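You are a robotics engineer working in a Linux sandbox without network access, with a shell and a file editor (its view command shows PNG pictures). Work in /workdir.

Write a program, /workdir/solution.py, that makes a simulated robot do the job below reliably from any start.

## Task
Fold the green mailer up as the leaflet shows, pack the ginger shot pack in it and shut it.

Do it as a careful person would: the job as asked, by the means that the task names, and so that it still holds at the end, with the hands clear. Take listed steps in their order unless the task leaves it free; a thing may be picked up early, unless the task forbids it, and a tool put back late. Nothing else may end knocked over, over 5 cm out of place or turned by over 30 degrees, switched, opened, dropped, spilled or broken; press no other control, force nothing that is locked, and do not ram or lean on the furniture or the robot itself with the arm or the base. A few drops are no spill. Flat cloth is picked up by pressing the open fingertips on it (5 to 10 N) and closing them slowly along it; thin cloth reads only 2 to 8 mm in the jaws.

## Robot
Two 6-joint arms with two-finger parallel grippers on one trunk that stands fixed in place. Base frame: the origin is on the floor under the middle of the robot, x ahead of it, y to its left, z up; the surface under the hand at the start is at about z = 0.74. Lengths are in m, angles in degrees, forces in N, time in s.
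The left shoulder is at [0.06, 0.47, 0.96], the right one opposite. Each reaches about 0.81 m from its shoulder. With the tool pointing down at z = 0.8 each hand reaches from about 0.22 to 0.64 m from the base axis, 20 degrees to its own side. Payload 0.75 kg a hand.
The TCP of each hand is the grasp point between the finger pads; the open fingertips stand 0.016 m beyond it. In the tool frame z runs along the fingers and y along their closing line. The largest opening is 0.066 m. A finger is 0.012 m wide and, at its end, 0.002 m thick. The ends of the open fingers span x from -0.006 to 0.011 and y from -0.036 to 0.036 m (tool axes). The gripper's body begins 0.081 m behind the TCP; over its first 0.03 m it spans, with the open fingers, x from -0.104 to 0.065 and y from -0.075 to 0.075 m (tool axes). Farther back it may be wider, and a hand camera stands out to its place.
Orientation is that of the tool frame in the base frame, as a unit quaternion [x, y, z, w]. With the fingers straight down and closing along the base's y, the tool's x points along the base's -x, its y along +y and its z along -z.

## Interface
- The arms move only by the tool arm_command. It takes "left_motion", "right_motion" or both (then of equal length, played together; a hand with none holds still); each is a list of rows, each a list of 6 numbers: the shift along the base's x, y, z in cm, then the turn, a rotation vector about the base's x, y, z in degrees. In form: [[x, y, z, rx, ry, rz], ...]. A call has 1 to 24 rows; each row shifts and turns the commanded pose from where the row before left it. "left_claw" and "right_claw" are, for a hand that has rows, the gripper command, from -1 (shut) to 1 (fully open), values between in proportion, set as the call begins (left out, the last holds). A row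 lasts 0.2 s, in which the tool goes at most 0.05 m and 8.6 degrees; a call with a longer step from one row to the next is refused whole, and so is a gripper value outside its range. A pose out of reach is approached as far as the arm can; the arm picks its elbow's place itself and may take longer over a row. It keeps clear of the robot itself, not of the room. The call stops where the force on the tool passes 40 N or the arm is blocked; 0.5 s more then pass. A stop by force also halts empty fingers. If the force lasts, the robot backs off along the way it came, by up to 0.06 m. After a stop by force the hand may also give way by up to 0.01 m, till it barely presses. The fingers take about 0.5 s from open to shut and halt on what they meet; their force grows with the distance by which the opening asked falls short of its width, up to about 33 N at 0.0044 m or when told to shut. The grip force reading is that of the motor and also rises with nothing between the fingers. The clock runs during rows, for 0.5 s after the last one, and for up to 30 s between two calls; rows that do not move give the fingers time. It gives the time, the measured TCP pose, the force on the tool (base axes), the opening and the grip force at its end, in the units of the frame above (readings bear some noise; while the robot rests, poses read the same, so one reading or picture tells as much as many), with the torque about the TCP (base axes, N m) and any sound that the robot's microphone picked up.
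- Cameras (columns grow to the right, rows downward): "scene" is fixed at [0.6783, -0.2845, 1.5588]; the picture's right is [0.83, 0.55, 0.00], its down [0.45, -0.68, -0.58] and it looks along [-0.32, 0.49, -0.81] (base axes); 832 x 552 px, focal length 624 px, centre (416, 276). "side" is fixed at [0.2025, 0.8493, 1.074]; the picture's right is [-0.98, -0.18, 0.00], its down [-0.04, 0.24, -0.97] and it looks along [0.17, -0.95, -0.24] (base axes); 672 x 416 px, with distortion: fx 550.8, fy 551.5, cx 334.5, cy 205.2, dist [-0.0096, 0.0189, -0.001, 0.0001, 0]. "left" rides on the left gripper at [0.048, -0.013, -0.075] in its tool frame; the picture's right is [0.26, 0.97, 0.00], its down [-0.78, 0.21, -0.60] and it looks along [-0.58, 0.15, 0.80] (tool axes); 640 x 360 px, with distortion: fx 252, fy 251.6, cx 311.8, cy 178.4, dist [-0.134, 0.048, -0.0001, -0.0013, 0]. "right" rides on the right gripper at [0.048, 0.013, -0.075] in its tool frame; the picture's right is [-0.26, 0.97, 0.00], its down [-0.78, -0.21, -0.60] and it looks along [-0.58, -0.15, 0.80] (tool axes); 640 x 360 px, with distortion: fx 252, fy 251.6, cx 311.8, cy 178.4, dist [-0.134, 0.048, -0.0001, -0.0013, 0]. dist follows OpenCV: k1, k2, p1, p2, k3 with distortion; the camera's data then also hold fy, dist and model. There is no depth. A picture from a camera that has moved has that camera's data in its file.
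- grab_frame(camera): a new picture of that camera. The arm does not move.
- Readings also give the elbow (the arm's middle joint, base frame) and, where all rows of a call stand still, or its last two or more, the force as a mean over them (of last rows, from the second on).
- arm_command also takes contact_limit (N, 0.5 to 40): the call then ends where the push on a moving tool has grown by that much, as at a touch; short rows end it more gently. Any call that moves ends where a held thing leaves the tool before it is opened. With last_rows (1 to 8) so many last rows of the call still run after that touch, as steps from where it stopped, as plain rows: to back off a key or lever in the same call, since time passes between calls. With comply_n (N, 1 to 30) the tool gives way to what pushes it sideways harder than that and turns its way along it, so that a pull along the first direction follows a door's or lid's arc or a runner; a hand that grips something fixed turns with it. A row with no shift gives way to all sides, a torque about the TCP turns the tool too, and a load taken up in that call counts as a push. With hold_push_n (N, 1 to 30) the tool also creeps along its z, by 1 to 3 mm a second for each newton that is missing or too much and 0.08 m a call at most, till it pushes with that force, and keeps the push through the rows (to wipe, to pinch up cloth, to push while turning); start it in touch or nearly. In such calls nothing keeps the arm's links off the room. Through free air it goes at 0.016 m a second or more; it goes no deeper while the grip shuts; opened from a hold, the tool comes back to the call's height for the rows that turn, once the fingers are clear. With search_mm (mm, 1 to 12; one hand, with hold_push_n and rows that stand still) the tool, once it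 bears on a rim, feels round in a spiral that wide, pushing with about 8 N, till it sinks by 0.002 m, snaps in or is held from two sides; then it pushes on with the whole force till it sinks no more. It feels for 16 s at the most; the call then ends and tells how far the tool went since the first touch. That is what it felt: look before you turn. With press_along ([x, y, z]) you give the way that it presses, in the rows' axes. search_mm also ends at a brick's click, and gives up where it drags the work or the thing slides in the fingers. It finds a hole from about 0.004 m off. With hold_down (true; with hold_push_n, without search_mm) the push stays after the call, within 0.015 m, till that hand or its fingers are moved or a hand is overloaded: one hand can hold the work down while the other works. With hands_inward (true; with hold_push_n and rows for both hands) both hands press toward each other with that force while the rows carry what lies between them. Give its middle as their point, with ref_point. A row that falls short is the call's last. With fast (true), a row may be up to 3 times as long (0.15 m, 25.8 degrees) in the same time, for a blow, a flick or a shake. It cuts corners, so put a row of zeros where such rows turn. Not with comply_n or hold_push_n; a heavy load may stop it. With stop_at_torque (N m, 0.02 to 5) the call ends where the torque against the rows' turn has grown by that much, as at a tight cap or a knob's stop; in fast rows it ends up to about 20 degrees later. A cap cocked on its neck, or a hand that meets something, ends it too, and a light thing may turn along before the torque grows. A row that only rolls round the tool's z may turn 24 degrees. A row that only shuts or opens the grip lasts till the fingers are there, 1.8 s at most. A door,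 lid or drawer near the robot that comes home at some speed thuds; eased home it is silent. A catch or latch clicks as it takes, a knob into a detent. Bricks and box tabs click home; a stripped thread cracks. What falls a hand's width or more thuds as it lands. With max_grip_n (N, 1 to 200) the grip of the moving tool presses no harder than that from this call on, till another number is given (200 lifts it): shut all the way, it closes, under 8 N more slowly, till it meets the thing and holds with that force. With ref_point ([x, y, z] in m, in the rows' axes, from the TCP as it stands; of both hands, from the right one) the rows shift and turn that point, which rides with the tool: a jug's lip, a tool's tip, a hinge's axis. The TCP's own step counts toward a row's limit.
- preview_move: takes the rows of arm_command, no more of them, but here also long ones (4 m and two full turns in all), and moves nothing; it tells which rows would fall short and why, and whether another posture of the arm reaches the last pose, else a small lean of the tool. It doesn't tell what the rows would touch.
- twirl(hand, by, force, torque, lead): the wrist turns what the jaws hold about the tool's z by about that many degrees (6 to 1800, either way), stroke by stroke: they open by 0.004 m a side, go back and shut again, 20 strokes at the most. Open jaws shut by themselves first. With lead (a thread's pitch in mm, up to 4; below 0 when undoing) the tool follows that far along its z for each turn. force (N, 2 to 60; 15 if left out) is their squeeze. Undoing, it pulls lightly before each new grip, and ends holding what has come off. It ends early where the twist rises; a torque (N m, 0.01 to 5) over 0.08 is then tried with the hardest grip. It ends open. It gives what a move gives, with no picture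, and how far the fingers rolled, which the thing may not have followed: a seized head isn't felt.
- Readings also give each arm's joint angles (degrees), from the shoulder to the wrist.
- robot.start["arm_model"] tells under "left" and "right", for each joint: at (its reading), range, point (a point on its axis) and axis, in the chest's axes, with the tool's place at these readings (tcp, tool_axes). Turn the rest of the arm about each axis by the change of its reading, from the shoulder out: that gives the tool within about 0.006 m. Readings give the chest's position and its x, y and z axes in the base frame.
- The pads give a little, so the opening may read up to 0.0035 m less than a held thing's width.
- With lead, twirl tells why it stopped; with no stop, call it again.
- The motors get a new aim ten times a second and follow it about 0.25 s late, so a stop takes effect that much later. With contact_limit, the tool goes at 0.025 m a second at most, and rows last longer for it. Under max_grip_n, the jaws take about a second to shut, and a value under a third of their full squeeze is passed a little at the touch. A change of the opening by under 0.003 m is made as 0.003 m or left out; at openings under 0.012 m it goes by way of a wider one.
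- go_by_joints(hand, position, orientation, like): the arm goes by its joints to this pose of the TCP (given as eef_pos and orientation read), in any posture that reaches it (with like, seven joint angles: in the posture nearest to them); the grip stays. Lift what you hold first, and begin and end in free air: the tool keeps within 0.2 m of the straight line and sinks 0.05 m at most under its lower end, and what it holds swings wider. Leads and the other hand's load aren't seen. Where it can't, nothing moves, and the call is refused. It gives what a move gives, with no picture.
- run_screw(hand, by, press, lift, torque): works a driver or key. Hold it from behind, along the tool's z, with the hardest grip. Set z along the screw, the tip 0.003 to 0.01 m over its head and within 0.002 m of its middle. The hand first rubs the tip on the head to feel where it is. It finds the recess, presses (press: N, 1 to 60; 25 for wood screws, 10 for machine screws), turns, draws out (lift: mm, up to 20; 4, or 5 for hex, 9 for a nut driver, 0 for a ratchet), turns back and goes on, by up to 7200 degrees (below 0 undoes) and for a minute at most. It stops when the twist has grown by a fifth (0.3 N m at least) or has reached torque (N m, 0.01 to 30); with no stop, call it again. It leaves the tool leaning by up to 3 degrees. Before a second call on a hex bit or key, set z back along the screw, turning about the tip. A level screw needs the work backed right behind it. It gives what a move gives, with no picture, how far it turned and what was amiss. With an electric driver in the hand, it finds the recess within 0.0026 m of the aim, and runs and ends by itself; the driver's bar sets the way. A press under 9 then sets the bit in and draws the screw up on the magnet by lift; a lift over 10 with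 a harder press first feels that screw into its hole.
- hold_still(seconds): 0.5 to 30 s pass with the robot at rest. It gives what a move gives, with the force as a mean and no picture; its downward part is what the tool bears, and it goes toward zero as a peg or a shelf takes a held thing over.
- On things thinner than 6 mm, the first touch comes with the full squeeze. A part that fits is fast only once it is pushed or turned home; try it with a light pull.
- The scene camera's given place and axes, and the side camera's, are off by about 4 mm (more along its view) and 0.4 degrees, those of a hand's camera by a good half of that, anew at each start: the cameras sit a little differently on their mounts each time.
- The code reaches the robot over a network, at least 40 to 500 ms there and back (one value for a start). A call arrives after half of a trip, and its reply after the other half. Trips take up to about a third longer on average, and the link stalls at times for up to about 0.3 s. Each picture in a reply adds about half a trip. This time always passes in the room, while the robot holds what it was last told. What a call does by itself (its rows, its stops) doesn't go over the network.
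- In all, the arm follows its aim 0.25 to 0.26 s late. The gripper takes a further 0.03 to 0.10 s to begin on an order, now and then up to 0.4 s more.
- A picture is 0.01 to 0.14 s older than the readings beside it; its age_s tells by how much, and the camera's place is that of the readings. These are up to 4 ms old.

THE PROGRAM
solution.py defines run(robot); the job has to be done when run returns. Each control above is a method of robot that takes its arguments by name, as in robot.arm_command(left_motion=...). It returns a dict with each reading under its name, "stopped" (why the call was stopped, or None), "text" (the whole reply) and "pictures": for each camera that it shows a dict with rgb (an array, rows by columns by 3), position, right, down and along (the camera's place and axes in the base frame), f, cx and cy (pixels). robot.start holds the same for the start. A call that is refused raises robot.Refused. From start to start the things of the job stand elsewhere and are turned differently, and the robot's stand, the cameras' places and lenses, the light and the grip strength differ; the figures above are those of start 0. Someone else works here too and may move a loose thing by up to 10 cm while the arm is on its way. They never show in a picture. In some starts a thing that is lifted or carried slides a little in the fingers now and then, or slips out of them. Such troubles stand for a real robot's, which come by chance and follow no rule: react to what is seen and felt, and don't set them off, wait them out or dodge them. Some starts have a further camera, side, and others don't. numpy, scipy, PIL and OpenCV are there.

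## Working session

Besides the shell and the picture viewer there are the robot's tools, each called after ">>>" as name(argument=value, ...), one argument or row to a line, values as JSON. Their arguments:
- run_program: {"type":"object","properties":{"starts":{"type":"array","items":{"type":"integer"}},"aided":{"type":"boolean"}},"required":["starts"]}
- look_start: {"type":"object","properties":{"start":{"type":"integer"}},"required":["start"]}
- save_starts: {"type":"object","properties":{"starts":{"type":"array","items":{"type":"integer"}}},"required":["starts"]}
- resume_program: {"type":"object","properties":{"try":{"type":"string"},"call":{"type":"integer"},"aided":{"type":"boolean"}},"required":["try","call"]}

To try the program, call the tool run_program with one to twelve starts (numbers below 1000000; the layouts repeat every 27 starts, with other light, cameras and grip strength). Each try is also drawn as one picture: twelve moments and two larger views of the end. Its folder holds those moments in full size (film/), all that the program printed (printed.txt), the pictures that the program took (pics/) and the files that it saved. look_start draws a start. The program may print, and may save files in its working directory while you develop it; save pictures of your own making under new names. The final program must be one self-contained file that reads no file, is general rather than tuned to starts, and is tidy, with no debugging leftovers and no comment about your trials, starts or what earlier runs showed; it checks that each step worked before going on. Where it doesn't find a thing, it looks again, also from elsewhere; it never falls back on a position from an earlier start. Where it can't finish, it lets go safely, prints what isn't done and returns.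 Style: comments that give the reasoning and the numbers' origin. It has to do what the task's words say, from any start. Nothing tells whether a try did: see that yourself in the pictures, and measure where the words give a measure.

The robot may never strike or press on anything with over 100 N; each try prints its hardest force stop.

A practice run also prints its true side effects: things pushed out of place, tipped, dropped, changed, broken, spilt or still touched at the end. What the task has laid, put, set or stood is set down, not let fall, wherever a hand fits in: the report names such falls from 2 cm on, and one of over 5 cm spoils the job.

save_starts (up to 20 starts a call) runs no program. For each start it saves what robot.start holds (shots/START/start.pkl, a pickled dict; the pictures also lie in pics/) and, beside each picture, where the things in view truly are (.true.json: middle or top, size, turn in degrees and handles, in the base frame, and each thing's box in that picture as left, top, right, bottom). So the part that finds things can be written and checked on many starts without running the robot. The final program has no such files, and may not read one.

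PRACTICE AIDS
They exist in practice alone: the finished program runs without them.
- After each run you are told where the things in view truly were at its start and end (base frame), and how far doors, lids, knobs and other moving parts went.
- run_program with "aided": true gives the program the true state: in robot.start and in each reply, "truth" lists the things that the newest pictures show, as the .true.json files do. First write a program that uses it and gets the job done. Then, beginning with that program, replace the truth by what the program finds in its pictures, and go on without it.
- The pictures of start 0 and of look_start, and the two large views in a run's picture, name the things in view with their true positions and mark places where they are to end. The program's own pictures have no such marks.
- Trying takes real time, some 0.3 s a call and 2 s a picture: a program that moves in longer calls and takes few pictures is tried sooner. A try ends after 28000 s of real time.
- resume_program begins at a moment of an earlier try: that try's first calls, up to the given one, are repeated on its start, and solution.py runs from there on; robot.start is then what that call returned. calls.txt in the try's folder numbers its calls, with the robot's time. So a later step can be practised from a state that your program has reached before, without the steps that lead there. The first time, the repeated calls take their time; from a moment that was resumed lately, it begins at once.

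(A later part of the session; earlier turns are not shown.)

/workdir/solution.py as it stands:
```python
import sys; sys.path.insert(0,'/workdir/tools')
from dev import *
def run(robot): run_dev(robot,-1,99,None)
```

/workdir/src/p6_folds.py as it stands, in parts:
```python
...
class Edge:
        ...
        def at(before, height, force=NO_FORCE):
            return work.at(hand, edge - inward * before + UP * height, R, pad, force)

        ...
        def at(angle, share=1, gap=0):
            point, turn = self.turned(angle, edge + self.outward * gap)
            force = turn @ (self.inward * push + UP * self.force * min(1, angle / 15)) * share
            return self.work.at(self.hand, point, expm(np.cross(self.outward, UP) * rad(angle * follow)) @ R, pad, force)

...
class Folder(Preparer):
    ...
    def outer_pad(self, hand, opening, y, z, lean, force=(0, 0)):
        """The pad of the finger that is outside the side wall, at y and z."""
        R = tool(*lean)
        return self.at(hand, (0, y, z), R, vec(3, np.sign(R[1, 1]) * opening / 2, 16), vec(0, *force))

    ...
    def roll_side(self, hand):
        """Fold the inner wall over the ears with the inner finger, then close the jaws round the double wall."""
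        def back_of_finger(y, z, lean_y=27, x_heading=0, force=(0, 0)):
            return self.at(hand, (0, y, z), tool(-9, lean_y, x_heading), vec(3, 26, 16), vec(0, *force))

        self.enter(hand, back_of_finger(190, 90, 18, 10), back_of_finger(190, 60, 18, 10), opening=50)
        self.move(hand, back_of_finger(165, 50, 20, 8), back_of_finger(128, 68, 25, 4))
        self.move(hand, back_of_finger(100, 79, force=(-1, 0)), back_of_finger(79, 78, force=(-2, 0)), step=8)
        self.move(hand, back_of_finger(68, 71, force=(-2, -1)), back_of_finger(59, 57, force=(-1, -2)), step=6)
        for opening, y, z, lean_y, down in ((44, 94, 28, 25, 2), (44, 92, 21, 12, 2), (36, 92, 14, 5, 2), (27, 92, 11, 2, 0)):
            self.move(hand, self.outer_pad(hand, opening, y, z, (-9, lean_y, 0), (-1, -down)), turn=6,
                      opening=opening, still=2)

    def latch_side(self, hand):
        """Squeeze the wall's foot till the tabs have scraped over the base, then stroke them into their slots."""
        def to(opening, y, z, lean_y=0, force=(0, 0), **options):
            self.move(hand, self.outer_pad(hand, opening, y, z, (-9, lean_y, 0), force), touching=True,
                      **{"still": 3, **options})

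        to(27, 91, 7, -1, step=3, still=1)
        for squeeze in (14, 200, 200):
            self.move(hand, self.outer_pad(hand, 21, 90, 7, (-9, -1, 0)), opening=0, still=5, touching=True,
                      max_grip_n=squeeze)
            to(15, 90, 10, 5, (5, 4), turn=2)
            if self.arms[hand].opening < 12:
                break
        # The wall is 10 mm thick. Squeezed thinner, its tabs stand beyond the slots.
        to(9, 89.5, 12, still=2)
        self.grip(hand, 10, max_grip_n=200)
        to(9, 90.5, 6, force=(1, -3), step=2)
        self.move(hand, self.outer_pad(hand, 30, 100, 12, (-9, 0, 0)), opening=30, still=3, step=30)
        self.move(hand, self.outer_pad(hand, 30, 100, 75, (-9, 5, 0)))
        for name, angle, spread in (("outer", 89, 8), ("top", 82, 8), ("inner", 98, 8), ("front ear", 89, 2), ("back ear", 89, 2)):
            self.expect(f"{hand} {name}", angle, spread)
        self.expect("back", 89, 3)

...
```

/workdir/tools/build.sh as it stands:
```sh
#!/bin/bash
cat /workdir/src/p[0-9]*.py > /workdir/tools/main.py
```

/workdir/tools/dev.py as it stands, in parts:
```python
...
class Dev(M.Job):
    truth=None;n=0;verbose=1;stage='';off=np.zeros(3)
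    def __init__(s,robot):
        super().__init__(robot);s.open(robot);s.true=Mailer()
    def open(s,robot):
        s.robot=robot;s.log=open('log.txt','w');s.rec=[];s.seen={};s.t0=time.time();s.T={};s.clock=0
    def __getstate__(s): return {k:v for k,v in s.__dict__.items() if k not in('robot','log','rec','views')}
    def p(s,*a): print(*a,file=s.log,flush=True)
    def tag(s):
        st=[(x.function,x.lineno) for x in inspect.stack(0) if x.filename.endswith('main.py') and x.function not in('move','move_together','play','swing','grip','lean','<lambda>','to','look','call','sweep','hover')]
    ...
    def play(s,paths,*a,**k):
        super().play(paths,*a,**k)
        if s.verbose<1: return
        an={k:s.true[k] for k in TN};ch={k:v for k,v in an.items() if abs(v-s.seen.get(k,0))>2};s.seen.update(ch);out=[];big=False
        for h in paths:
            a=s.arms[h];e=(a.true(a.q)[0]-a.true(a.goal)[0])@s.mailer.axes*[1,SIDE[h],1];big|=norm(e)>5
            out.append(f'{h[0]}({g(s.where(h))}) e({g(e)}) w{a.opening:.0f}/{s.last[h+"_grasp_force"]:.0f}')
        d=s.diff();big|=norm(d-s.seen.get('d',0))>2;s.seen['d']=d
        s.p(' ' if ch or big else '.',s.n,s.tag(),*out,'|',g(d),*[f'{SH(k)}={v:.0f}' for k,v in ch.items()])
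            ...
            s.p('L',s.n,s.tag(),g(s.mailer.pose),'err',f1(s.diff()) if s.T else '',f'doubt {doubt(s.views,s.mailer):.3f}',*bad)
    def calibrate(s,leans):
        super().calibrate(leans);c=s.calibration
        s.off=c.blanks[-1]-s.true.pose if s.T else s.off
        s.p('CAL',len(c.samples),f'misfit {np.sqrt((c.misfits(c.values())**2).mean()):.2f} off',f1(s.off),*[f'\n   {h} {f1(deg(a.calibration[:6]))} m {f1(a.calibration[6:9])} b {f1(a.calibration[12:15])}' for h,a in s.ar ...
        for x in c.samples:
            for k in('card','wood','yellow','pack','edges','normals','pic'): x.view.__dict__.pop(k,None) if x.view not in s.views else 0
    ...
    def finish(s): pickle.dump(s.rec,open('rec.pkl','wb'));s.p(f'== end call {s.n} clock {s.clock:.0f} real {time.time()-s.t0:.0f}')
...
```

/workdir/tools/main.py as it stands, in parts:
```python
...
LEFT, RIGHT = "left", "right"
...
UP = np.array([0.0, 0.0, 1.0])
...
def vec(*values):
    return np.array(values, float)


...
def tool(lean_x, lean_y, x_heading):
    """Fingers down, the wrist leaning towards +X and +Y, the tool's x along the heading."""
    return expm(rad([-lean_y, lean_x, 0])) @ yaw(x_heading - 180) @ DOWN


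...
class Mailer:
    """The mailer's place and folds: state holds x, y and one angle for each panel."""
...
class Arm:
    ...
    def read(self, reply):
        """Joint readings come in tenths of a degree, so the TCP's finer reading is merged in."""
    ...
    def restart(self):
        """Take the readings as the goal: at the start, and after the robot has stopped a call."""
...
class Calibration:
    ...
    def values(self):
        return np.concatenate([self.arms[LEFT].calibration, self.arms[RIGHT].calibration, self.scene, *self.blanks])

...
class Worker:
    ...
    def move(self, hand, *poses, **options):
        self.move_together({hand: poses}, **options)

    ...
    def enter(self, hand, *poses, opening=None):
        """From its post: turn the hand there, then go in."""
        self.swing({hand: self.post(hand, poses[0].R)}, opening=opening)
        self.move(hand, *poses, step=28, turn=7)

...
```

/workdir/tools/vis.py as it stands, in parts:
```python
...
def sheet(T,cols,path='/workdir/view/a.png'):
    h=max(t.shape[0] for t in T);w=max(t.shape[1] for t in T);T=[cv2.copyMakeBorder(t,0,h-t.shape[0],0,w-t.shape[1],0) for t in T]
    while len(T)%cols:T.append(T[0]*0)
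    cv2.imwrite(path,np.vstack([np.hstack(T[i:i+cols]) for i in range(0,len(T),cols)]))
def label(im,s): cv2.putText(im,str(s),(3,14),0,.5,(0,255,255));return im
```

```bash
cd /workdir; sed -n '27,37p;134,185p' tools/seq.py | cut -c1-260; for d in runs/04[0-9]* runs/05[0-2]*; do echo $d $(ls $d | tr '\n' ' '); done | cut -c1-200 | tail -14
```

```text
def catch(b,h,e,d,R,N):
    """set the pad of the open finger against the edge point e, down on the table"""
    C=corners(66,1 if R[:,1]@d<0 else -1);lead=support(R,d,C);lift=(R@lead)[2]-(C@R.T)[:,2].min();e=A(e,float)+UP*lift
    b.go({h:b.wp(h,e-d*22+UP*45,R,lead)},step=30,claw={h:1})
    b.go({h:b.wp(h,e-d*20+UP*15,R,lead)})
    b.go({h:b.wp(h,e-d*14+UP*5,R,lead)},step=5)
    b.go({h:b.wp(h,e-d*9,R,lead,F=-UP*6)},step=4,tag='near')
    b.go({h:[b.wp(h,e,R,lead,F=d*3-UP*6),b.wp(h,e,R,lead,F=d*max(N,10)-UP*5)]},step=3,tag='edge')
    b.p(f'  stall {(b.where(h,lead)-e)@d:.1f} z {(b.where(h,lead)-e)[2]:.1f} free {give(b,h,d*N)@d:.1f}')
    if not b.dry: e=e+d*np.clip((b.where(h,lead)-e)@d,-3,1)
    return e,lead
def side_curl(b,h,N=6):
    R=ori(0,10,180);d=unit(270);e,lead=catch(b,h,(-6,187.7,0),d,R,N);n=LET[h]
    def at(a,N,T=1.5,gap=0):
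        p,M=swing(A([0,138,1.4]),-d,a,e-d*gap);return b.wp(h,p,R,lead,F=M@(d*N+UP*T))
    b.go({h:[at(0,N+2,-2),at(8,N+1,1)]+[at(a,N) for a in(20,32,44)]+[at(56,4),at(68,2)]},step=8,tag='curled');b.wait(2)
    b.go({h:[at(50,0,0,2),at(25,0,0,12)]},tag='back');b.ang.update({'top'+n:15,'inner'+n:15})
def jaw(b,h,w,y,z,tx,ty,F=(0,0),xaz=180):
    """the outer finger's pad at y, z"""
    return b.wp(h,[0,y,z],ori(tx,ty,xaz),[3,w/2 if xaz else -w/2,16],F=(0,*F))
def side_up(b,h):
    n=LET[h];at=lambda *a,**k:jaw(b,h,66,*a,**k)
    b.go({h:at(205,25,0,46)},step=20,claw={h:1});b.go({h:at(198,9,0,46)},step=8);b.go({h:at(192,3,0,46)},step=4,tag='low')
    b.go({h:at(150,3,0,46,(-1,0))},step=8,tag='wedge');b.ang['outer'+n]=10
    b.go({h:at(128,5,0,46,(-3,2))},step=8,tag='wedge')
    arc=lambda a,r=37:(88.2+r*np.cos(rad(a))+1.5*np.sin(rad(a)),1.4+r*np.sin(rad(a))-1.5*np.cos(rad(a)))
    on=lambda a,T=3:at(*arc(a),*lerp(a,[(0,0,46),(40,0,44),(70,-6,34),(100,-10,26)]),(-T*np.sin(rad(a)),T*np.cos(rad(a))))
    for a0,a1 in((8,40),(40,70),(70,90)):
        b.ang['outer'+n]=a1;b.go({h:[on(a) for a in np.linspace(a0,a1,5)[1:]]},step=8,tag=a1)
    b.wait(6);b.ang['outer'+n]=52
    b.go({h:[on(a,0) for a in(75,60,45)]},tag='back');b.go({h:[at(137,35,0,44),at(158,62,0,44),at(215,75,0,40)]},tag='off')
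def heard(b): return '' if b.dry else str(b.last.get('heard',''))
def side_roll(b,h):
    n=LET[h];w=50;at=lambda w,y,z,ty,F=(0,0):jaw(b,h,w,y,z,-9,ty,F,0)
    def inner(y,z,F=(0,0),xaz=0,lean=27): return b.wp(h,[0,y,z],ori(-9,lean,xaz),[3,w/2+1,16],F=(0,*F))
    b.go({h:[inner(215,95,xaz=90,lean=18),inner(190,60,xaz=10,lean=18)]},step=30,astep=8,claw={h:w/33-1});b.go({h:[inner(165,50,xaz=8,lean=20),inner(128,68,xaz=4,lean=25)]},tag='low')
    b.ang.update({'outer'+n:88,'top'+n:20,'inner'+n:20})
    b.go({h:[inner(100,79,(-1,0)),inner(79,78,(-2,0))]},step=8,tag='B')
    b.ang.update({'top'+n:40,'inner'+n:40})
    b.go({h:[inner(68,71,(-2,-1)),inner(59,57,(-1,-2))]},step=6,tag='C')
    for w,y,ty,z,g in((44,94,25,28,100),(44,92,12,21,120),(36,92,5,14,140),(27,92,2,11,155)):
        b.ang.update({'top'+n:g/2,'inner'+n:g/2});b.go({h:at(w,y,z,ty,(-1,-2*(g<150)))},astep=6,claw={h:w/33-1},tag=w,still=2)
    b.ang.update({'top'+n:85,'inner'+n:95})
def latch(b,h,z=7):
    at=lambda w,y,z,ty=0,F=(0,0):jaw(b,h,w,y,z,-9,ty,F,0)
    b.go({h:at(27,91,z,-1)},tag='lower',step=3,free=False)
    for N in(14,200,200):
        b.go({h:at(21,90,z,-1)},claw={h:-1},tag=f'N{N}',still=5,free=False,max_grip_n=N)
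        b.go({h:at(15,90,z+3,5,(5,4))},claw={h:-1},tag='roll',still=3,free=False,max_grip_n=N,astep=2)
        if b.arm[h].width<12: break
    b.go({h:at(9,89.5,z+5,0)},tag='mid',still=2,free=False)
    b.go({h:at(9,89.5,z+5,0)},claw={h:10/33-1},tag='ease',still=3,free=False,max_grip_n=200)
    b.go({h:at(9,90.5,z-1,0,(1,-3))},tag='stroke',still=3,free=False,step=2)
    b.go({h:at(30,100,12)},claw={h:30/33-1},tag='open',still=3,step=30,max_grip_n=200);b.go({h:at(30,100,75,5)},tag='up')
def pinch_front(b,h,Y=44,R=ori(0,20,270),force=15):
    at=lambda z,X=-52.5,F=0:b.wp(h,[X,Y,z],R,F=(0,0,-F))
    b.go({h:at(80,-58)},step=30,claw={h:.2},tag='over');b.go({h:at(16,-56)},tag='low');b.go({h:at(16)},claw={h:-1},tag='pinch',free=False,still=3);b.go({h:at(16,F=force)},tag='down');b.relocate();b.ang['front']=90
def unpinch(b,h,back=(-15,30,75)):
    lean_on(b,h,(0,0,0));p,R=b.arm[h].true(b.arm[h].goal);b.go({h:(p,R,np.zeros(3))},claw={h:.2},still=3);unhold(b,h,back)
def square_back(b,h):
    R=ori(8,35,180);at=lambda X,z=105:b.wp(h,[X,100,z],R)
    b.go({h:[b.wp(h,[20,190,110],R),b.wp(h,[95,150,110],R),at(95)]},step=25,claw={h:-1},tag='behind');b.go({h:at(52)},step=8,tag='pushed');b.go({h:[at(85),b.wp(h,[85,170,105],R)]},tag='off');b.ang['back']=85
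def side(b,h): side_curl(b,h);side_up(b,h);side_roll(b,h);latch(b,h)
runs/040_start26 calls.txt film film.png log.txt pics printed.txt rec.pkl solution.py state_f.pkl state_g.pkl
runs/041_start26 calls.txt film film.png log.txt pics printed.txt rec.pkl solution.py state_f.pkl
runs/042_start26 calls.txt film film.png log.txt pics printed.txt rec.pkl solution.py state_e.pkl state_f.pkl
runs/043_start26 calls.txt film film.png log.txt printed.txt rec.pkl solution.py
runs/044_start26 calls.txt film film.png log.txt pics printed.txt rec.pkl solution.py state_e.pkl state_f.pkl
runs/045_start26 calls.txt film film.png log.txt printed.txt rec.pkl solution.py state_189.pkl state_192.pkl state_193.pkl state_194.pkl state_195.pkl state_199.pkl state_200.pkl state_201.pkl state_2
runs/046_start26 calls.txt film film.png log.txt printed.txt rec.pkl solution.py state_223.pkl state_224.pkl state_225.pkl state_226.pkl state_227.pkl state_228.pkl state_229.pkl state_230.pkl state_2
runs/047_start26 calls.txt film film.png log.txt pics printed.txt rec.pkl solution.py state_237.pkl state_238.pkl state_239.pkl state_240.pkl state_242.pkl state_244.pkl state_245.pkl state_246.pkl st
runs/048_start26 calls.txt film film.png log.txt pics printed.txt rec.pkl solution.py state_244.pkl state_245.pkl state_246.pkl state_247.pkl state_248.pkl state_249.pkl state_250.pkl state_251.pkl st
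runs/049_start26 calls.txt film film.png log.txt pics printed.txt rec.pkl solution.py state_254.pkl state_255.pkl state_256.pkl state_257.pkl state_258.pkl state_259.pkl state_260.pkl state_261.pkl st
runs/050_start26 calls.txt film film.png log.txt pics printed.txt rec.pkl solution.py state_280.pkl state_281.pkl state_282.pkl state_283.pkl state_284.pkl state_285.pkl state_286.pkl state_287.pkl st
runs/051_start26 calls.txt film film.png log.txt pics printed.txt rec.pkl solution.py state_277.pkl state_278.pkl state_279.pkl state_280.pkl state_281.pkl state_282.pkl state_283.pkl state_284.pkl st
runs/052_start26 calls.txt film film.png log.txt pics printed.txt rec.pkl solution.py state_254.pkl state_255.pkl state_256.pkl state_257.pkl state_258.pkl state_259.pkl state_260.pkl state_261.pkl st
```

```bash
cd /workdir; grep -h -E "stall|curled" runs/03*/log.txt runs/04*/log.txt | cut -c1-230 | tail -24; grep -l curled runs/*/log.txt; d=$(grep -l curled runs/*/log.txt | tail -1); grep -A45 curled $d | cut -c1-200 | head -60
```

```text
  stall -0.3 z -0.0 free 15.8
  stall -1.1 z 0.3 free 6.9
  stall -3.1 z 1.5 free 6.2
  stall -4.9 z 1.4 free 6.4
157 curled r(0,126,55) e(0.4,1.5,6.5) F(-6,-9,10) | 2,1,1 0 0 outerR=-0 topR=31 innerR=39
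  stall -2.7 z 1.5 free 6.4
158 curled r(1,124,56) e(1.0,0.2,7.5) F(-6,-8,11) | 1,1,1 0 0 outerR=-0 topR=35 innerR=38
  stall -7.5 z 1.5 free 6.4
162 curled r(1,125,54) e(1.1,0.8,6.3) F(-7,-8,11) | 1,1,1 0 0 outerR=-0 topR=27 innerR=43
  stall -5.8 z 1.8 free 6.3
160 curled r(-2,122,48) e(-2.2,-1.7,0.1) F(-4,-2,1) | 1,1,2 1 0 outerR=0 topR=-0 innerR=-0
  stall -1.3 z -0.2 free 6.3
206 curled l(1,121,50) e(1.5,-1.2,2.3) F(-3,6,1) | 1,-2,1 -1 0 outerL=6 topL=51 innerL=14
  stall -1.4 z 1.5 free 7.5
159 curled r(-6,126,55) e(-0.4,0.8,1.0) F(-4,-7,3) | 1,2,1 1 0 topR=48 innerR=19
  stall -1.9 z 1.5 free 7.6
159 curled r(-6,127,55) e(0.0,1.1,0.2) F(-4,-6,2) | 0,1,1 0 0 outerR=5 topR=44 innerR=18
  stall -0.5 z -0.3 free 7.5
201 curled l(-6,125,54) e(-0.2,-0.1,0.8) F(-4,6,2) | -0,-2,1 0 0 outerL=5 topL=47 innerL=14
  stall -0.6 z -0.4 free 7.5
201 curled l(-6,125,55) e(0.2,-0.6,1.5) F(-3,5,1) w66/0 | -0,-2,1 -1 0 outerL=5 topL=48 innerL=14
runs/035_start26/log.txt
runs/036_start26/log.txt
runs/037_start26/log.txt
runs/042_start26/log.txt
runs/043_start26/log.txt
runs/044_start26/log.txt
runs/045_start26/log.txt
201 curled l(-6,125,55) e(0.2,-0.6,1.5) F(-3,5,1) w66/0 | -0,-2,1 -1 0 outerL=5 topL=48 innerL=14
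203 back l(-6,160,33) e(0.4,-2.4,0.6) F(3,-3,-2) w66/0 | -0,-2,1 -1 0 outerL=0 topL=25 innerL=1
206 low l(1,169,27) e(0.6,-0.4,0.4) F(-3,2,1) w66/0 | -0,-2,1 -1 0 
207 wedge l(-1,127,27) e(-1.0,-0.2,0.2) F(-3,2,2) w66/0 | -0,-2,1 -1 0 outerL=2
208 wedge l(-0,106,29) e(-0.3,1.2,0.7) F(-2,5,-0) w66/0 | -0,-2,2 -1 0 outerL=12 topL=27
209 40 l(1,94,50) e(1.4,0.4,2.6) F(-0,3,-4) w66/0 | 1,-3,2 -1 0 outerL=40 topL=25
210 70 l(-0,74,57) e(0.7,-0.6,3.0) F(0,2,-4) w66/1 | 1,-3,1 -1 0 fearL=88 outerL=69
211 90 l(0,60,56) e(1.5,-1.2,2.0) F(-4,5,2) w66/1 | 1,-3,1 -1 0 bearL=89 outerL=88
213 back l(-1,91,48) e(-0.3,0.3,-0.9) F(-0,-0,0) w66/0 | 1,-3,1 -1 0 bearL=87 outerL=50
214 off l(-0,190,97) e(-0.5,0.4,1.0) F(4,-2,-2) w66/0 | 1,-3,1 -1 0 
216 low l(-1,153,56) e(-0.3,1.5,-0.5) F(-2,3,1) w50/0 | 1,-3,1 -1 0 outerL=52
217 B l(-0,100,67) e(-1.1,-2.4,0.3) F(-3,3,1) w50/0 | 1,-3,1 -1 0 bearL=89 outerL=87 topL=29
218 C l(-0,80,46) e(-1.2,-2.0,0.9) F(-4,4,4) w50/0 | 1,-3,1 -1 0 fearL=90 outerL=90 topL=70 innerL=10
219 44 l(0,72,38) e(0.8,-1.6,0.9) F(-3,3,3) w44/0 | 1,-3,1 -1 0 topL=90
220 44 l(-0,67,28) e(0.2,-3.3,2.5) F(-2,4,4) w44/0 | 1,-3,1 -1 0 topL=100 innerL=18
221 36 l(-1,69,17) e(-0.8,-4.7,1.6) F(-2,3,3) w36/1 | 1,-3,1 -1 0 innerL=40
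222 27 l(-0,74,15) e(-0.0,-4.9,3.4) F(-3,4,5) w26/1 | 2,-3,1 -1 0 innerL=55
223 z15 l(-3,78,16) e(-3.2,-7.5,0.6) F(0,-4,-6) w22/8 | -0,-1,2 0 0 outerL=89 topL=97 innerL=62
224 z11 l(-3,78,15) e(-2.9,-7.2,3.8) F(-3,1,14) w22/9 | -0,-1,1 0 0 innerL=63
225 z7 l(-3,78,15) e(-2.6,-7.3,7.6) F(-4,2,18) w22/8 | -0,-1,1 0 0 
226 z5 l(-2,78,13) e(-2.2,-7.0,8.4) F(-4,3,21) w23/10 | -0,-1,1 0 0 
227 open l(-3,79,14) e(-3.1,-5.9,2.3) F(0,-3,-3) w31/1 | -2,0,1 1 0 topL=91
228 up l(1,85,76) e(1.0,-0.5,-0.4) F(3,-4,-2) w30/0 | -2,0,1 1 0 bearL=87 fearL=87 outerL=52 topL=57 innerL=36
231 unhold r(-68,70,91) e(0.4,-1.9,-0.0) F(3,4,-1) w40/0 | -1,0,1 0 0 
MARK f call 231
```

```bash
cd /workdir; for r in 042 043 044 046 047 048 049; do echo == $r; grep -E " (behind|pushed|off|B|C|44|36|27|lower|N14|N200|roll|mid|ease|stroke|open|up) |click|HEARD|heard" runs/${r}_start26/log.txt | cut -c1-150 | sed 's/ F([^)]*)//' | head -24; done
```

```text
== 042
151 behind r(97,101,104) e(2.0,0.9,-1.0) | 0,0,1 0 0 
152 pushed r(53,99,108) e(1.2,-0.8,2.6) | 0,0,2 0 0 back=93
153 off r(83,170,103) e(-2.1,-0.1,-1.7) | 0,0,2 0 0 back=85
173 off r(1,119,28) e(0.6,-2.8,1.7) | 3,8,2 2 0 innerR=27
174 off r(-2,189,44) e(-1.9,0.8,-0.8) | 2,7,2 2 0 innerR=36
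177 B r(-2,93,64) e(-1.6,-2.7,1.8) | 2,7,2 2 0 
178 C r(-2,76,43) e(-0.5,-1.5,0.6) | 2,7,2 2 0 
179 44 r(-8,72,34) e(-1.9,0.2,-0.8) | 2,7,2 2 0 
180 44 r(-9,72,24) e(-0.0,2.8,-0.6) | 2,7,2 2 0 
181 36 r(-9,74,16) e(0.4,1.4,0.0) | 2,7,2 2 0 
182 27 r(-8,78,13) e(1.2,0.1,1.4) | 2,7,2 2 0 
190 open r(-8,89,15) e(1.6,4.0,1.0) | 0,4,2 2 0 
191 up r(-12,85,77) e(-0.8,0.1,0.7) | 0,4,2 2 0 
219 off l(0,122,25) e(0.3,0.5,-1.3) | 1,-3,1 -2 0 
220 off l(0,187,45) e(0.4,-1.7,1.1) | 1,-3,1 -2 0 fearL=84 outerL=30 topL=19 innerL=-0
223 B l(-1,94,63) e(-1.2,-2.4,-0.0) | 1,-3,1 -2 0 bearL=89 fearL=89 outerL=86 topL=29 innerL=3
224 C l(-1,75,45) e(0.4,-2.2,3.3) | 1,-3,1 -2 0 outerL=90 topL=64 innerL=12
225 44 l(-3,71,38) e(3.0,-0.4,4.1) | 1,-3,1 -2 0 topL=76 innerL=24
226 44 l(-9,66,26) e(-0.3,-3.0,2.0) | 1,-3,1 -2 0 back=83 topL=88 innerL=35
227 36 l(-9,70,18) e(1.0,-2.8,2.8) | 2,-4,1 -2 0 topL=92 innerL=50
228 27 l(-9,73,15) e(0.6,-4.7,3.7) | 2,-4,1 -2 0 topL=94 innerL=60
236 open l(-10,85,13) e(-0.7,0.4,-0.9) | 1,-3,1 -1 0 innerL=104
237 up l(-12,85,76) e(-0.6,0.4,0.0) | 1,-3,1 -1 0 
== 043
151 behind r(97,101,104) e(1.9,0.9,-0.9) | 0,0,2 0 0 
152 pushed r(53,99,107) e(1.2,-0.6,2.5) | 0,0,2 0 0 back=93 lid=2
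153 off r(83,169,104) e(-1.5,-0.8,-1.4) | 0,0,2 0 0 back=85
172 off r(0,189,97) e(0.1,-0.3,0.7) | 2,3,2 2 0 
== 044
151 behind r(96,101,105) e(1.1,0.8,-0.5) | 0,0,2 0 0 
152 pushed r(53,100,106) e(0.6,0.0,1.3) | 0,0,2 0 0 back=93
153 off r(83,169,105) e(-1.8,-0.9,-0.4) | 0,0,2 0 0 back=85
172 off r(1,189,97) e(0.7,-0.8,0.7) | 1,2,2 1 0 
175 B r(0,100,67) e(-0.7,-1.7,0.3) | 1,2,2 1 0 bearR=89 outerR=87 topR=25
176 C r(-0,81,46) e(-1.1,-1.1,0.5) | 1,2,1 1 0 fearR=90 outerR=90 topR=68 innerR=16
177 44 r(-1,73,38) e(-0.2,-1.0,0.9) | 1,2,1 1 0 topR=86
178 44 r(-1,68,28) e(-0.3,-2.2,2.2) | 1,2,1 1 0 topR=93 innerR=27
179 36 r(-2,71,18) e(-2.0,-2.8,2.9) | 1,2,1 1 0 topR=98 innerR=42
180 27 r(-2,75,14) e(-1.7,-3.7,3.0) | 1,3,1 1 0 innerR=55
  NOTE 184 heard click, click
185 open r(-3,87,11) e(-3.1,2.5,-3.2) | 1,3,1 1 0 
186 up r(0,86,76) e(0.2,1.2,0.1) | 1,3,2 1 0 
214 off l(0,190,96) e(0.2,-0.1,0.3) | 1,-3,1 -1 0 
217 B l(1,100,67) e(0.0,-2.0,0.7) | 1,-3,1 -1 0 bearL=89 fearL=89 outerL=87 topL=27
218 C l(0,81,46) e(-0.5,-1.3,0.9) | 1,-3,1 -1 0 outerL=90 topL=68 innerL=12
219 44 l(1,73,38) e(1.3,-0.9,0.7) | 1,-3,1 -1 0 topL=89
220 44 l(0,68,28) e(0.4,-2.5,2.4) | 1,-3,1 -1 0 topL=100 innerL=19
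221 36 l(-1,70,17) e(-0.6,-4.1,1.5) | 1,-3,1 -1 0 innerL=41
222 27 l(-0,74,14) e(-0.2,-4.1,2.5) | 1,-4,1 -1 0 innerL=57
230 open l(-1,85,14) e(-1.2,0.1,0.0) | -0,-3,1 0 0 topL=76 innerL=102
231 up l(-1,84,75) e(-0.6,-1.2,-1.1) | -0,-3,1 0 0 
== 046
223 lower l(1,74,11) e(0.8,-4.0,4.5) w26/3 | 2,-4,1 -1 0 front=90 back=88 bearL=90 fearL=90 outerL=90 topL=99 innerL=57 bearR=89 outerR=90 t
225 roll l(-3,78,13) e(-2.5,-4.0,1.9) w21/8 | -0,-1,2 0 0 outerL=89 topL=89 innerL=73
227 roll l(-1,83,12) e(-0.6,0.1,1.5) w10/5 | 1,-2,1 -1 0 topL=71 innerL=109
228 mid l(-1,83,12) e(-1.0,-1.6,0.1) w9/11 | 1,-2,1 -1 0 topL=77 innerL=103
229 ease l(-1,83,12) e(-0.8,-1.8,-0.2) w10/2 | 1,-2,1 -1 0 topL=79 innerL=100
  NOTE 230 heard click, click
230 stroke l(-2,84,6) e(-2.2,-1.9,0.2) w10/1 | 1,-2,1 -1 0 topL=82 innerL=98
231 open l(-0,83,13) e(-0.2,-1.7,1.0) w30/0 | 1,-2,1 -1 0 
232 up l(-3,84,76) e(-2.6,-1.0,0.0) w30/0 | 1,-2,1 -1 0 
== 047
242 up r(-59,44,80) e(-1.0,0.2,0.1) w40/0 | 2,3,1 0 0 
252 open r(1,-1,33) e(3.8,-0.9,5.9) w66/0 | -1,0,1 0 0 lid=-5
258 behind l(112,37,179) e(-0.2,1.8,-0.4) w66/0 | 2,-1,1 1 0 
267 open l(55,38,127) e(10.8,3.1,4.3) w65/0 | -8,-3,2 11 0 lid=11 tuck=10
268 up l(51,39,172) e(6.9,3.6,1.6) w65/0 | -8,-1,1 8 0 lid=6 tuck=14
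274 open l(51,36,126) e(6.1,1.2,3.3) w64/0 | -11,-2,2 12 0 lid=12 wingR=2
275 up l(48,36,168) e(3.5,1.5,-1.6) w65/0 | -9,-2,1 9 0 lid=7 tuck=12
281 open l(48,35,126) e(3.3,0.3,3.1) w65/0 | -12,-2,2 13 0 lid=13 tuck=8
282 up l(46,36,171) e(1.6,1.0,0.8) w65/0 | -10,-2,1 10 0 lid=8 tuck=11
288 open l(48,34,128) e(3.1,-0.9,4.8) w65/0 | -13,-2,2 13 0 lid=13 tuck=8
289 up l(45,35,169) e(0.2,0.1,-0.8) w65/0 | -11,-1,1 10 0 lid=8 tuck=11
== 048
252 open r(2,-1,31) e(2.4,-1.0,0.2) w61/0 | -1,0,1 0 0 
259 behind l(97,10,179) e(0.9,0.2,1.1) w38/0 | 0,0,1 0 0 
268 open l(55,16,124) e(9.9,5.5,3.1) w64/0 | -11,-1,1 10 0 lid=14
269 up l(51,14,167) e(5.6,3.7,1.0) w65/0 | -10,-1,1 8 0 lid=7 tuck=13
273 open l(51,14,123) e(5.5,3.7,2.1) w65/0 | -13,-1,1 10 0 lid=14 tuck=7
274 up l(49,13,165) e(3.1,3.0,-1.5) w65/0 | -12,-1,1 8 0 lid=8 tuck=12
278 open l(50,11,124) e(4.1,1.1,3.1) w65/0 | -15,-1,1 10 0 lid=15 tuck=7 wingR=2
279 up l(46,11,166) e(0.7,0.9,-0.3) w65/0 | -14,0,1 8 0 lid=8 tuck=11
283 open l(49,9,122) e(3.9,-1.1,1.1) w65/0 | -15,0,1 11 0 lid=15 tuck=7
284 up l(46,9,165) e(0.2,-1.2,-1.3) w65/0 | -14,0,1 8 0 lid=9 tuck=11
== 049
259 behind l(97,1,183) e(1.2,0.6,1.3) w38/0 | 0,0,1 0 0 
266 lower r(55,51,82) e(-0.1,-0.6,1.5) w16/0 | 1,3,1 2 0 tuck=107
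271 open l(45,0,121) e(-0.4,0.1,0.5) w66/0 | 6,4,2 0 0 tuck=100
272 up l(45,-1,167) e(-0.4,-0.9,1.2) w66/0 | 6,4,2 0 0 
276 open l(45,-0,120) e(-0.9,-0.0,-1.0) w66/0 | 7,4,3 0 1 tuck=104
277 up l(45,-0,165) e(-0.6,-0.3,-0.8) w66/0 | 7,4,3 0 1 
281 open l(44,1,121) e(-1.4,1.5,-0.5) w66/0 | 8,4,3 0 2 tuck=104
282 up l(45,-0,166) e(-0.2,-0.2,-0.1) w66/0 | 8,4,4 0 2 
286 open l(45,1,121) e(-0.8,0.6,0.2) w66/0 | 10,5,5 0 3 tuck=104
287 up l(46,-0,167) e(0.5,-0.1,0.5) w66/0 | 10,5,5 0 3 
```

```bash
cd /workdir; python3 - <<'E'
p='tools/dev.py';s=open(p).read()
s=s.replace("""*bad)
    def calibrate""","""*bad)
            pickle.dump(s,open(f'state_c{s.n}.pkl','wb'))
    def calibrate""")
s+='''
def run_exp(robot,state,fn,fix=None):
    """resume from a pickled state, then run fn(job)"""
    j=pickle.load(open(state,'rb'));j.open(robot);j.views=[]
    for k,v in vars(Dev).items(): pass
    if fix:
        r=[r for r in pickle.load(open(os.path.dirname(state)+'/rec.pkl','rb')) if r['n']==fix][0];j.mailer=Mailer(r['after']);j.n=fix
        for a in j.arms.values(): a.read(robot.start);a.restart()
    try: fn(j)
    except Exception: j.p(traceback.format_exc()[-700:])
    finally: j.finish()
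'''
open(p,'w').write(s)
p='src/p6_folds.py';s=open(p).read()
old=s[s.index("        def back_of_finger(y, z, lean_y=27"):s.index("    def latch_side")]
new='''        def back_of_finger(y, z, lean_y=27, x_heading=0, force=(0, 0)):
            return self.at(hand, (0, y, z), tool(-9, lean_y, x_heading), vec(3, 13, 16), vec(0, *force))

        self.enter(hand, back_of_finger(190, 90, 18, 10), back_of_finger(190, 60, 18, 10), opening=24)
        self.move(hand, back_of_finger(165, 50, 20, 8), back_of_finger(128, 64, 25, 4))
        self.move(hand, back_of_finger(100, 69, force=(-2, 0)), back_of_finger(83, 68, force=(-4, 0)), step=8)
        self.move(hand, back_of_finger(76, 64, force=(-4, -2)), back_of_finger(71, 56, force=(-3, -5)), step=4)
        for opening, y, z, lean_y, down in ((24, 92, 36, 27, 7), (24, 92, 28, 20, 7), (24, 92, 21, 12, 5), (27, 92, 11, 2, 1)):
            self.move(hand, self.outer_pad(hand, opening, y, z, (-9, lean_y, 0), (-1, -down)), step=4,
                      opening=opening, still=2)

'''
s=s.replace(old,new);open(p,'w').write(s)
E
cat > tools/exp.sh <<'E'
#!/bin/bash
# exp.sh run state [fix] <<< "body using j"
/workdir/tools/build.sh
d=$(ls -d /workdir/runs/$1* | tail -1)
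{ echo "import sys; sys.path.insert(0,'/workdir/tools')"; echo "from dev import *"; echo "def body(j):"; sed 's/^/    /'; echo "def run(robot): run_exp(robot,'$d/state_$2.pkl',body,${3:-None})"; } > /workdir/solution.py
E
chmod +x tools/exp.sh; tools/exp.sh 053 5 347 <<'E'
j.arms[LEFT].force=-15*UP
j.roll_side(RIGHT);j.latch_side(RIGHT)
E
cat solution.py; sed -n '344,349p' runs/053_start26/calls.txt | cut -c1-150
```

```text
import sys; sys.path.insert(0,'/workdir/tools')
from dev import *
def body(j):
    j.arms[LEFT].force=-15*UP
    j.roll_side(RIGHT);j.latch_side(RIGHT)
def run(robot): run_exp(robot,'/workdir/runs/053_start26/state_5.pkl',body,347)
344 744.1 s arm_command
345 744.5 s grab_frame
346 745.1 s grab_frame
347 745.7 s grab_frame
348 749.5 s arm_command
349 751.3 s arm_command
```

>>> resume_program(
  try="053_start26",
  call=347,
  aided=true,
)

```text
start 26: the program ran to its end; ended at 782 s after 17 calls; force stops 0; side effects: gift front is still touched; picture: runs/054_start26/film.png
truly, at the start (base frame, m): green mailer middle [0.358, 0.054, 0.741], turned -93.0 degrees; ginger shot pack middle [0.537, -0.212, 0.758], turned 97.0 degrees; green mailer inside top [0.362, 0.054, 0.743], turned -93.0 degrees; kale wad middle [0.481, -0.35, 0.764], turned -85.0 degrees; pineapple cube middle [0.41, -0.375, 0.764], turned -111.0 degrees; green mailer right inner wall middle [0.35, -0.112, 0.741], turned to 0.0 degrees (shut 90.0, open 0.0); green mailer right wall top middle [0.351, -0.085, 0.741], turned to 0.0 degrees (shut 90.0, open 0.0); kale wad middle [0.477, -0.407, 0.764], turned -98.0 degrees; pineapple cube middle [0.405, -0.435, 0.764], turned -97.0 degrees; green mailer right back ear middle [0.428, -0.057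, 0.741], turned to 0.0 degrees (shut 90.0, open 0.0); green mailer right outer wall middle [0.353, -0.058, 0.741], turned to 0.0 degrees (shut 90.0, open 0.0); green mailer front wall middle [0.282, 0.058, 0.741], turned to 0.0 degrees (shut 90.0, open 0.0); small chopping board middle [0.445, -0.435, 0.746], turned -90.0 degrees; green mailer left front ear middle [0.288, 0.165, 0.741], turned to -0.0 degrees (shut 90.0, open 0.0); green mailer right lid wing middle [0.506, -0.047, 0.741], turned to 0.0 degrees (shut 90.0, open 0.0); green mailer right front ear middle [0.278, -0.05, 0.741], turned to -0.0 degrees (shut 90.0, open 0.0)
truly, at the end (base frame, m): green mailer middle [0.417, 0.051, 0.742], turned -89.0 degrees; ginger shot pack middle [0.537, -0.212, 0.758], turned 97.0 degrees; green mailer inside top [0.421, 0.051, 0.743], turned -89.0 degrees; green mailer right wall top middle [0.418, -0.034, 0.79], turned to 75.4 degrees (shut 90.0, open 0.0); green mailer left front ear middle [0.386, 0.137, 0.764], turned to 84.9 degrees (shut 90.0, open 0.0); green mailer front wall middle [0.364, 0.05, 0.765], turned to 89.9 degrees (shut 90.0, open 0.0); green mailer right inner wall middle [0.418, -0.031, 0.768], turned to 103.5 degrees (shut 90.0, open 0.0); green mailer right outer wall middle [0.418, -0.038, 0.766], turned to 89.6 degrees (shut 90.0, open 0.0); green mailer right front ear middle [0.388, -0.035, 0.764], turned to 89.5 degrees (shut 90.0, open 0.0); green mailer right lid wing middle [0.483, -0.042, 0.841], turned to 1.4 degrees (shut 90.0, open 0.0); green mailer right back ear middle [0.451, -0.034, 0.767], turned to 89.5 degrees (shut 90.0, open 0.0); green mailer left outer wall middle [0.415, 0.163, 0.742], turned to 0.9 degrees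 (shut 90.0, open 0.0); green mailer left back ear middle [0.449, 0.138, 0.767], turned to 85.8 degrees (shut 90.0, open 0.0); green mailer left wall top middle [0.415, 0.191, 0.742], turned to 0.2 degrees (shut 90.0, open 0.0); green mailer lid middle [0.481, 0.052, 0.84], turned to 1.0 degrees (shut 90.0, open 0.0); green mailer back wall middle [0.473, 0.052, 0.765], turned to 82.5 degrees (shut 90.0, open 0.0)
truly, parts that move: green mailer right inner wall turns from 90 (shut) to 0 (open) degrees: 0 at the start, 0 to 111.7 on the way, 103.5 at the end; green mailer right wall top turns from 90 (shut) to 0 (open) degrees: 0 at the start, -0.2 to 89.1 on the way, 75.4 at the end; green mailer right back ear turns from 90 (shut) to 0 (open) degrees: 0 at the start, -4.8 to 151.1 on the way, 89.5 at the end; green mailer right outer wall turns from 90 (shut) to 0 (open) degrees: 0 at the start, 0 to 91 on the way, 89.6 at the end; green mailer front wall turns from 90 (shut) to 0 (open) degrees: 0 at the start, 0 to 141.1 on the way, 89.9 at the end; green mailer left front ear turns from 90 (shut) to 0 (open) degrees: -0 at the start, -13.9 to 145.1 on the way, 84.9 at the end; green mailer right lid wing turns from 90 (shut) to 0 (open) degrees: 0 at the start, 0 to 2.2 on the way, 1.4 at the end; green mailer right front ear turns from 90 (shut) to 0 (open) degrees: -0 at the start, -13.9 to 148 on the way, 89.5 at the end
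```

```bash
cd /workdir; cat runs/054_start26/log.txt | cut -c1-190; tail -1 runs/054_start26/printed.txt; ls runs/054_start26/film | head -20
```

```text
  348 enter:810 r(-13,204,130) e(-0,-1,-5) w24/0 | -0,2,-0 front=90 back=80 Lbe=86 Lfe=85 Rbe=88 Rfe=87 Rtop=6 Rinner=18
  349 enter:811 r(-2,201,56) e(-0,-1,-0) w24/0 | -0,-2,0 Router=51
  350 roll_side:1397 r(-1,141,57) e(-0,1,-2) w24/0 | -0,-2,0 Router=57
  351 roll_side:1398 r(-1,93,62) e(-2,-2,-0) w24/0 | -0,-2,0 Rfe=90 Router=91 Rtop=16 Rinner=26
  352 roll_side:1399 r(-1,82,51) e(-1,-0,1) w24/0 | -0,-2,0 Rbe=92 Rfe=94 Rtop=52 Rinner=36
  353 roll_side:1401 r(-0,80,45) e(0,-1,3) w24/2 | -0,-2,0 Rbe=94 Rfe=104 Rtop=67 Rinner=38
  354 roll_side:1401 r(1,80,35) e(1,-0,3) w24/2 | -0,-2,0 Rfe=98 Rtop=78 Rinner=56
  355 roll_side:1401 r(1,80,27) e(1,-1,3) w24/2 | -0,-2,0 back=82 Rfe=91 Rtop=82 Rinner=65
  356 roll_side:1401 r(2,79,15) e(2,1,4) w26/2 | -0,-2,0 Rbe=91 Rtop=88 Rinner=68
. 357 latch_side:1410 r(3,79,10) e(3,2,3) w26/2 | -0,-2,0
  358 latch_side:1412 r(6,84,10) e(6,5,3) w11/8 | 1,-0,1 Rtop=69 Rinner=109
  359 latch_side:1414 r(4,86,11) e(4,4,-0) w9/15 | 0,-1,0 Rinner=112
  360 latch_side:1418 r(3,87,11) e(3,2,-1) w9/14 | -0,-2,-0 Rtop=73 Rinner=107
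. 361 latch_side:1419 r(2,86,11) e(2,1,-1) w10/3 | 0,-1,-0
  362 latch_side:1420 r(1,87,5) e(1,1,-1) w9/0 | 0,-1,-0 Rtop=76 Rinner=104
. 363 latch_side:1421 r(0,84,15) e(0,-1,3) w30/0 | 0,-1,-0
. 364 latch_side:1422 r(-1,86,76) e(-1,1,-1) w30/0 | 0,-1,0
== end call 364 clock 781 real 48
00_0s.png
01_23s.png
02_64s.png
03_87s.png
04_138s.png
05_173s.png
06_251s.png
07_316s.png
08_440s.png
09_547s.png
10_718s.png
11_782s.png
```

```bash
cd /workdir; python3 - <<'E'
p='tools/dev.py';s=open(p).read()
s=s.replace("""        if s.verbose<1: return
""","""        for c in s.snap: cv2.imwrite(f'snap_{s.n:03d}_{c}.png',s.robot.grab_frame(camera=c)['pictures'][c]['rgb'][...,::-1])
        if s.verbose<1: return
""").replace("truth=None;n=0;","truth=None;snap=();n=0;")
open(p,'w').write(s)
E
cat > tools/snaps.py <<'E'
"""snaps.py run cam first last [x0 y0 x1 y1 scale cols]"""
import sys,glob,cv2,numpy as np
sys.path.insert(0,'/workdir/tools');import vis
d=sorted(glob.glob('/workdir/runs/'+sys.argv[1]+'*'))[-1];cam=sys.argv[2];a,b=map(int,sys.argv[3:5]);o=[float(x) for x in sys.argv[5:]] or [0,0,2000,2000,.6,3]
T=[]
for f in sorted(glob.glob(f'{d}/snap_*_{cam}.png')):
    n=int(f.split('_')[-2])
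    if a<=n<=b:
        im=cv2.imread(f)[int(o[1]):int(o[3]),int(o[0]):int(o[2])];im=(255*(im/255.)**.7).astype(np.uint8);T.append(vis.label(cv2.resize(im,None,fx=o[4],fy=o[4],interpolation=cv2.INTER_CUBIC),n))
vis.sheet(T,int(o[5]))
E
tools/exp.sh 053 5 347 <<'E'
j.arms[LEFT].force=-15*UP;j.snap=('right',)
j.roll_side(RIGHT)
E
```

```text
(no output)
```

>>> resume_program(
  try="053_start26",
  call=347,
  aided=true,
)

```text
start 26: the program ran to its end; ended at 772 s after 18 calls; force stops 0; side effects: gift front is still touched; gift right side is still touched; gift right inner is still touched; picture: runs/055_start26/film.png
truly, at the start (base frame, m): green mailer middle [0.358, 0.054, 0.741], turned -93.0 degrees; ginger shot pack middle [0.537, -0.212, 0.758], turned 97.0 degrees; green mailer inside top [0.362, 0.054, 0.743], turned -93.0 degrees; kale wad middle [0.481, -0.35, 0.764], turned -85.0 degrees; pineapple cube middle [0.41, -0.375, 0.764], turned -111.0 degrees; green mailer right inner wall middle [0.35, -0.112, 0.741], turned to 0.0 degrees (shut 90.0, open 0.0); green mailer right wall top middle [0.351, -0.085, 0.741], turned to 0.0 degrees (shut 90.0, open 0.0); kale wad middle [0.477, -0.407, 0.764], turned -98.0 degrees; pineapple cube middle [0.405, -0.435, 0.764], turned -97.0 degrees; green mailer right back ear middle [0.428, -0.057, 0.741], turned to 0.0 degrees (shut 90.0, open 0.0); green mailer right outer wall middle [0.353, -0.058, 0.741], turned to 0.0 degrees (shut 90.0, open 0.0); green mailer front wall middle [0.282, 0.058, 0.741], turned to 0.0 degrees (shut 90.0, open 0.0); small chopping board middle [0.445, -0.435, 0.746], turned -90.0 degrees; green mailer left front ear middle [0.288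, 0.165, 0.741], turned to -0.0 degrees (shut 90.0, open 0.0); green mailer right lid wing middle [0.506, -0.047, 0.741], turned to 0.0 degrees (shut 90.0, open 0.0); green mailer right front ear middle [0.278, -0.05, 0.741], turned to -0.0 degrees (shut 90.0, open 0.0)
truly, at the end (base frame, m): green mailer middle [0.416, 0.05, 0.741], turned -89.0 degrees; ginger shot pack middle [0.537, -0.212, 0.758], turned 97.0 degrees; green mailer inside top [0.42, 0.05, 0.743], turned -89.0 degrees; green mailer right inner wall middle [0.417, -0.022, 0.768], turned to 63.1 degrees (shut 90.0, open 0.0); green mailer right outer wall middle [0.418, -0.039, 0.766], turned to 88.6 degrees (shut 90.0, open 0.0); green mailer right wall top middle [0.418, -0.036, 0.789], turned to 91.4 degrees (shut 90.0, open 0.0); green mailer right back ear middle [0.45, -0.034, 0.766], turned to 89.9 degrees (shut 90.0, open 0.0); green mailer left front ear middle [0.385, 0.137, 0.764], turned to 84.9 degrees (shut 90.0, open 0.0); green mailer front wall middle [0.364, 0.049, 0.765], turned to 90.1 degrees (shut 90.0, open 0.0); green mailer left outer wall middle [0.415, 0.163, 0.742], turned to 0.4 degrees (shut 90.0, open 0.0); green mailer left back ear middle [0.448, 0.137, 0.766], turned to 85.8 degrees (shut 90.0, open 0.0); green mailer back wall middle [0.471, 0.051, 0.766], turned to 84.0 degrees (shut 90.0, open 0.0); green mailer right lid wing middle [0.479, -0.043, 0.841], turned to 1.5 degrees (shut 90.0, open 0.0); green mailer left wall top middle [0.414, 0.19, 0.742], turned to 0.2 degrees (shut 90.0, open 0.0); green mailer lid middle [0.478, 0.051, 0.84], turned to 1.3 degrees (shut 90.0, open 0.0); green mailer left inner wall middle [0.414, 0.217, 0.742], turned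 to -0.0 degrees (shut 90.0, open 0.0)
truly, parts that move: green mailer right inner wall turns from 90 (shut) to 0 (open) degrees: 0 at the start, 0 to 63.3 on the way, 63.1 at the end; green mailer right wall top turns from 90 (shut) to 0 (open) degrees: 0 at the start, 0 to 91.4 on the way, 91.4 at the end; green mailer right back ear turns from 90 (shut) to 0 (open) degrees: 0 at the start, 0 to 94.8 on the way, 89.9 at the end; green mailer right outer wall turns from 90 (shut) to 0 (open) degrees: 0 at the start, 0 to 90.8 on the way, 88.6 at the end; green mailer front wall turns from 90 (shut) to 0 (open) degrees: 0 at the start, 0 to 90.1 on the way, 90.1 at the end; green mailer left front ear turns from 90 (shut) to 0 (open) degrees: -0 at the start, -0 to 84.9 on the way, 84.9 at the end; green mailer right lid wing turns from 90 (shut) to 0 (open) degrees: 0 at the start, 0 to 1.5 on the way, 1.5 at the end; green mailer right front ear turns from 90 (shut) to 0 (open) degrees: -0 at the start, -0 to 96.6 on the way, 89.4 at the end
```

```bash
cd /workdir; cat runs/055_start26/log.txt | cut -c1-190; python3 tools/snaps.py 055 right 351 356 170 0 470 230 1.6 3
```

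```text
  348 enter:810 r(-13,204,130) e(-0,-1,-6) w24/0 | -0,2,-0 front=90 back=80 Lbe=86 Lfe=85 Rbe=88 Rfe=87 Rtop=6 Rinner=18
  349 enter:811 r(-3,202,56) e(-1,0,-0) w24/0 | -0,-2,0 Router=51
  350 roll_side:1397 r(0,141,56) e(1,1,-2) w24/0 | -0,-2,0 Router=57
  351 roll_side:1398 r(-2,92,62) e(-2,-2,0) w24/0 | -0,-2,0 Rfe=90 Router=91 Rtop=15 Rinner=26
  352 roll_side:1399 r(-2,83,51) e(-2,-0,1) w24/0 | -0,-2,0 Rbe=92 Rfe=94 Rtop=52 Rinner=35
  353 roll_side:1401 r(-1,81,44) e(-1,-0,3) w24/2 | -0,-2,0 Rfe=97 Rtop=68 Rinner=40
  354 roll_side:1401 r(-0,80,36) e(0,-0,3) w24/2 | -0,-2,0 Rbe=95 Rtop=80 Rinner=52
  355 roll_side:1401 r(-0,80,26) e(0,-0,3) w24/2 | -0,-2,0 back=83 Rfe=90 Rtop=87 Rinner=60
  356 roll_side:1401 r(0,79,15) e(0,0,3) w27/2 | -0,-2,0 Rbe=90 Router=88 Rtop=91 Rinner=63
== end call 356 clock 771 real 37
```

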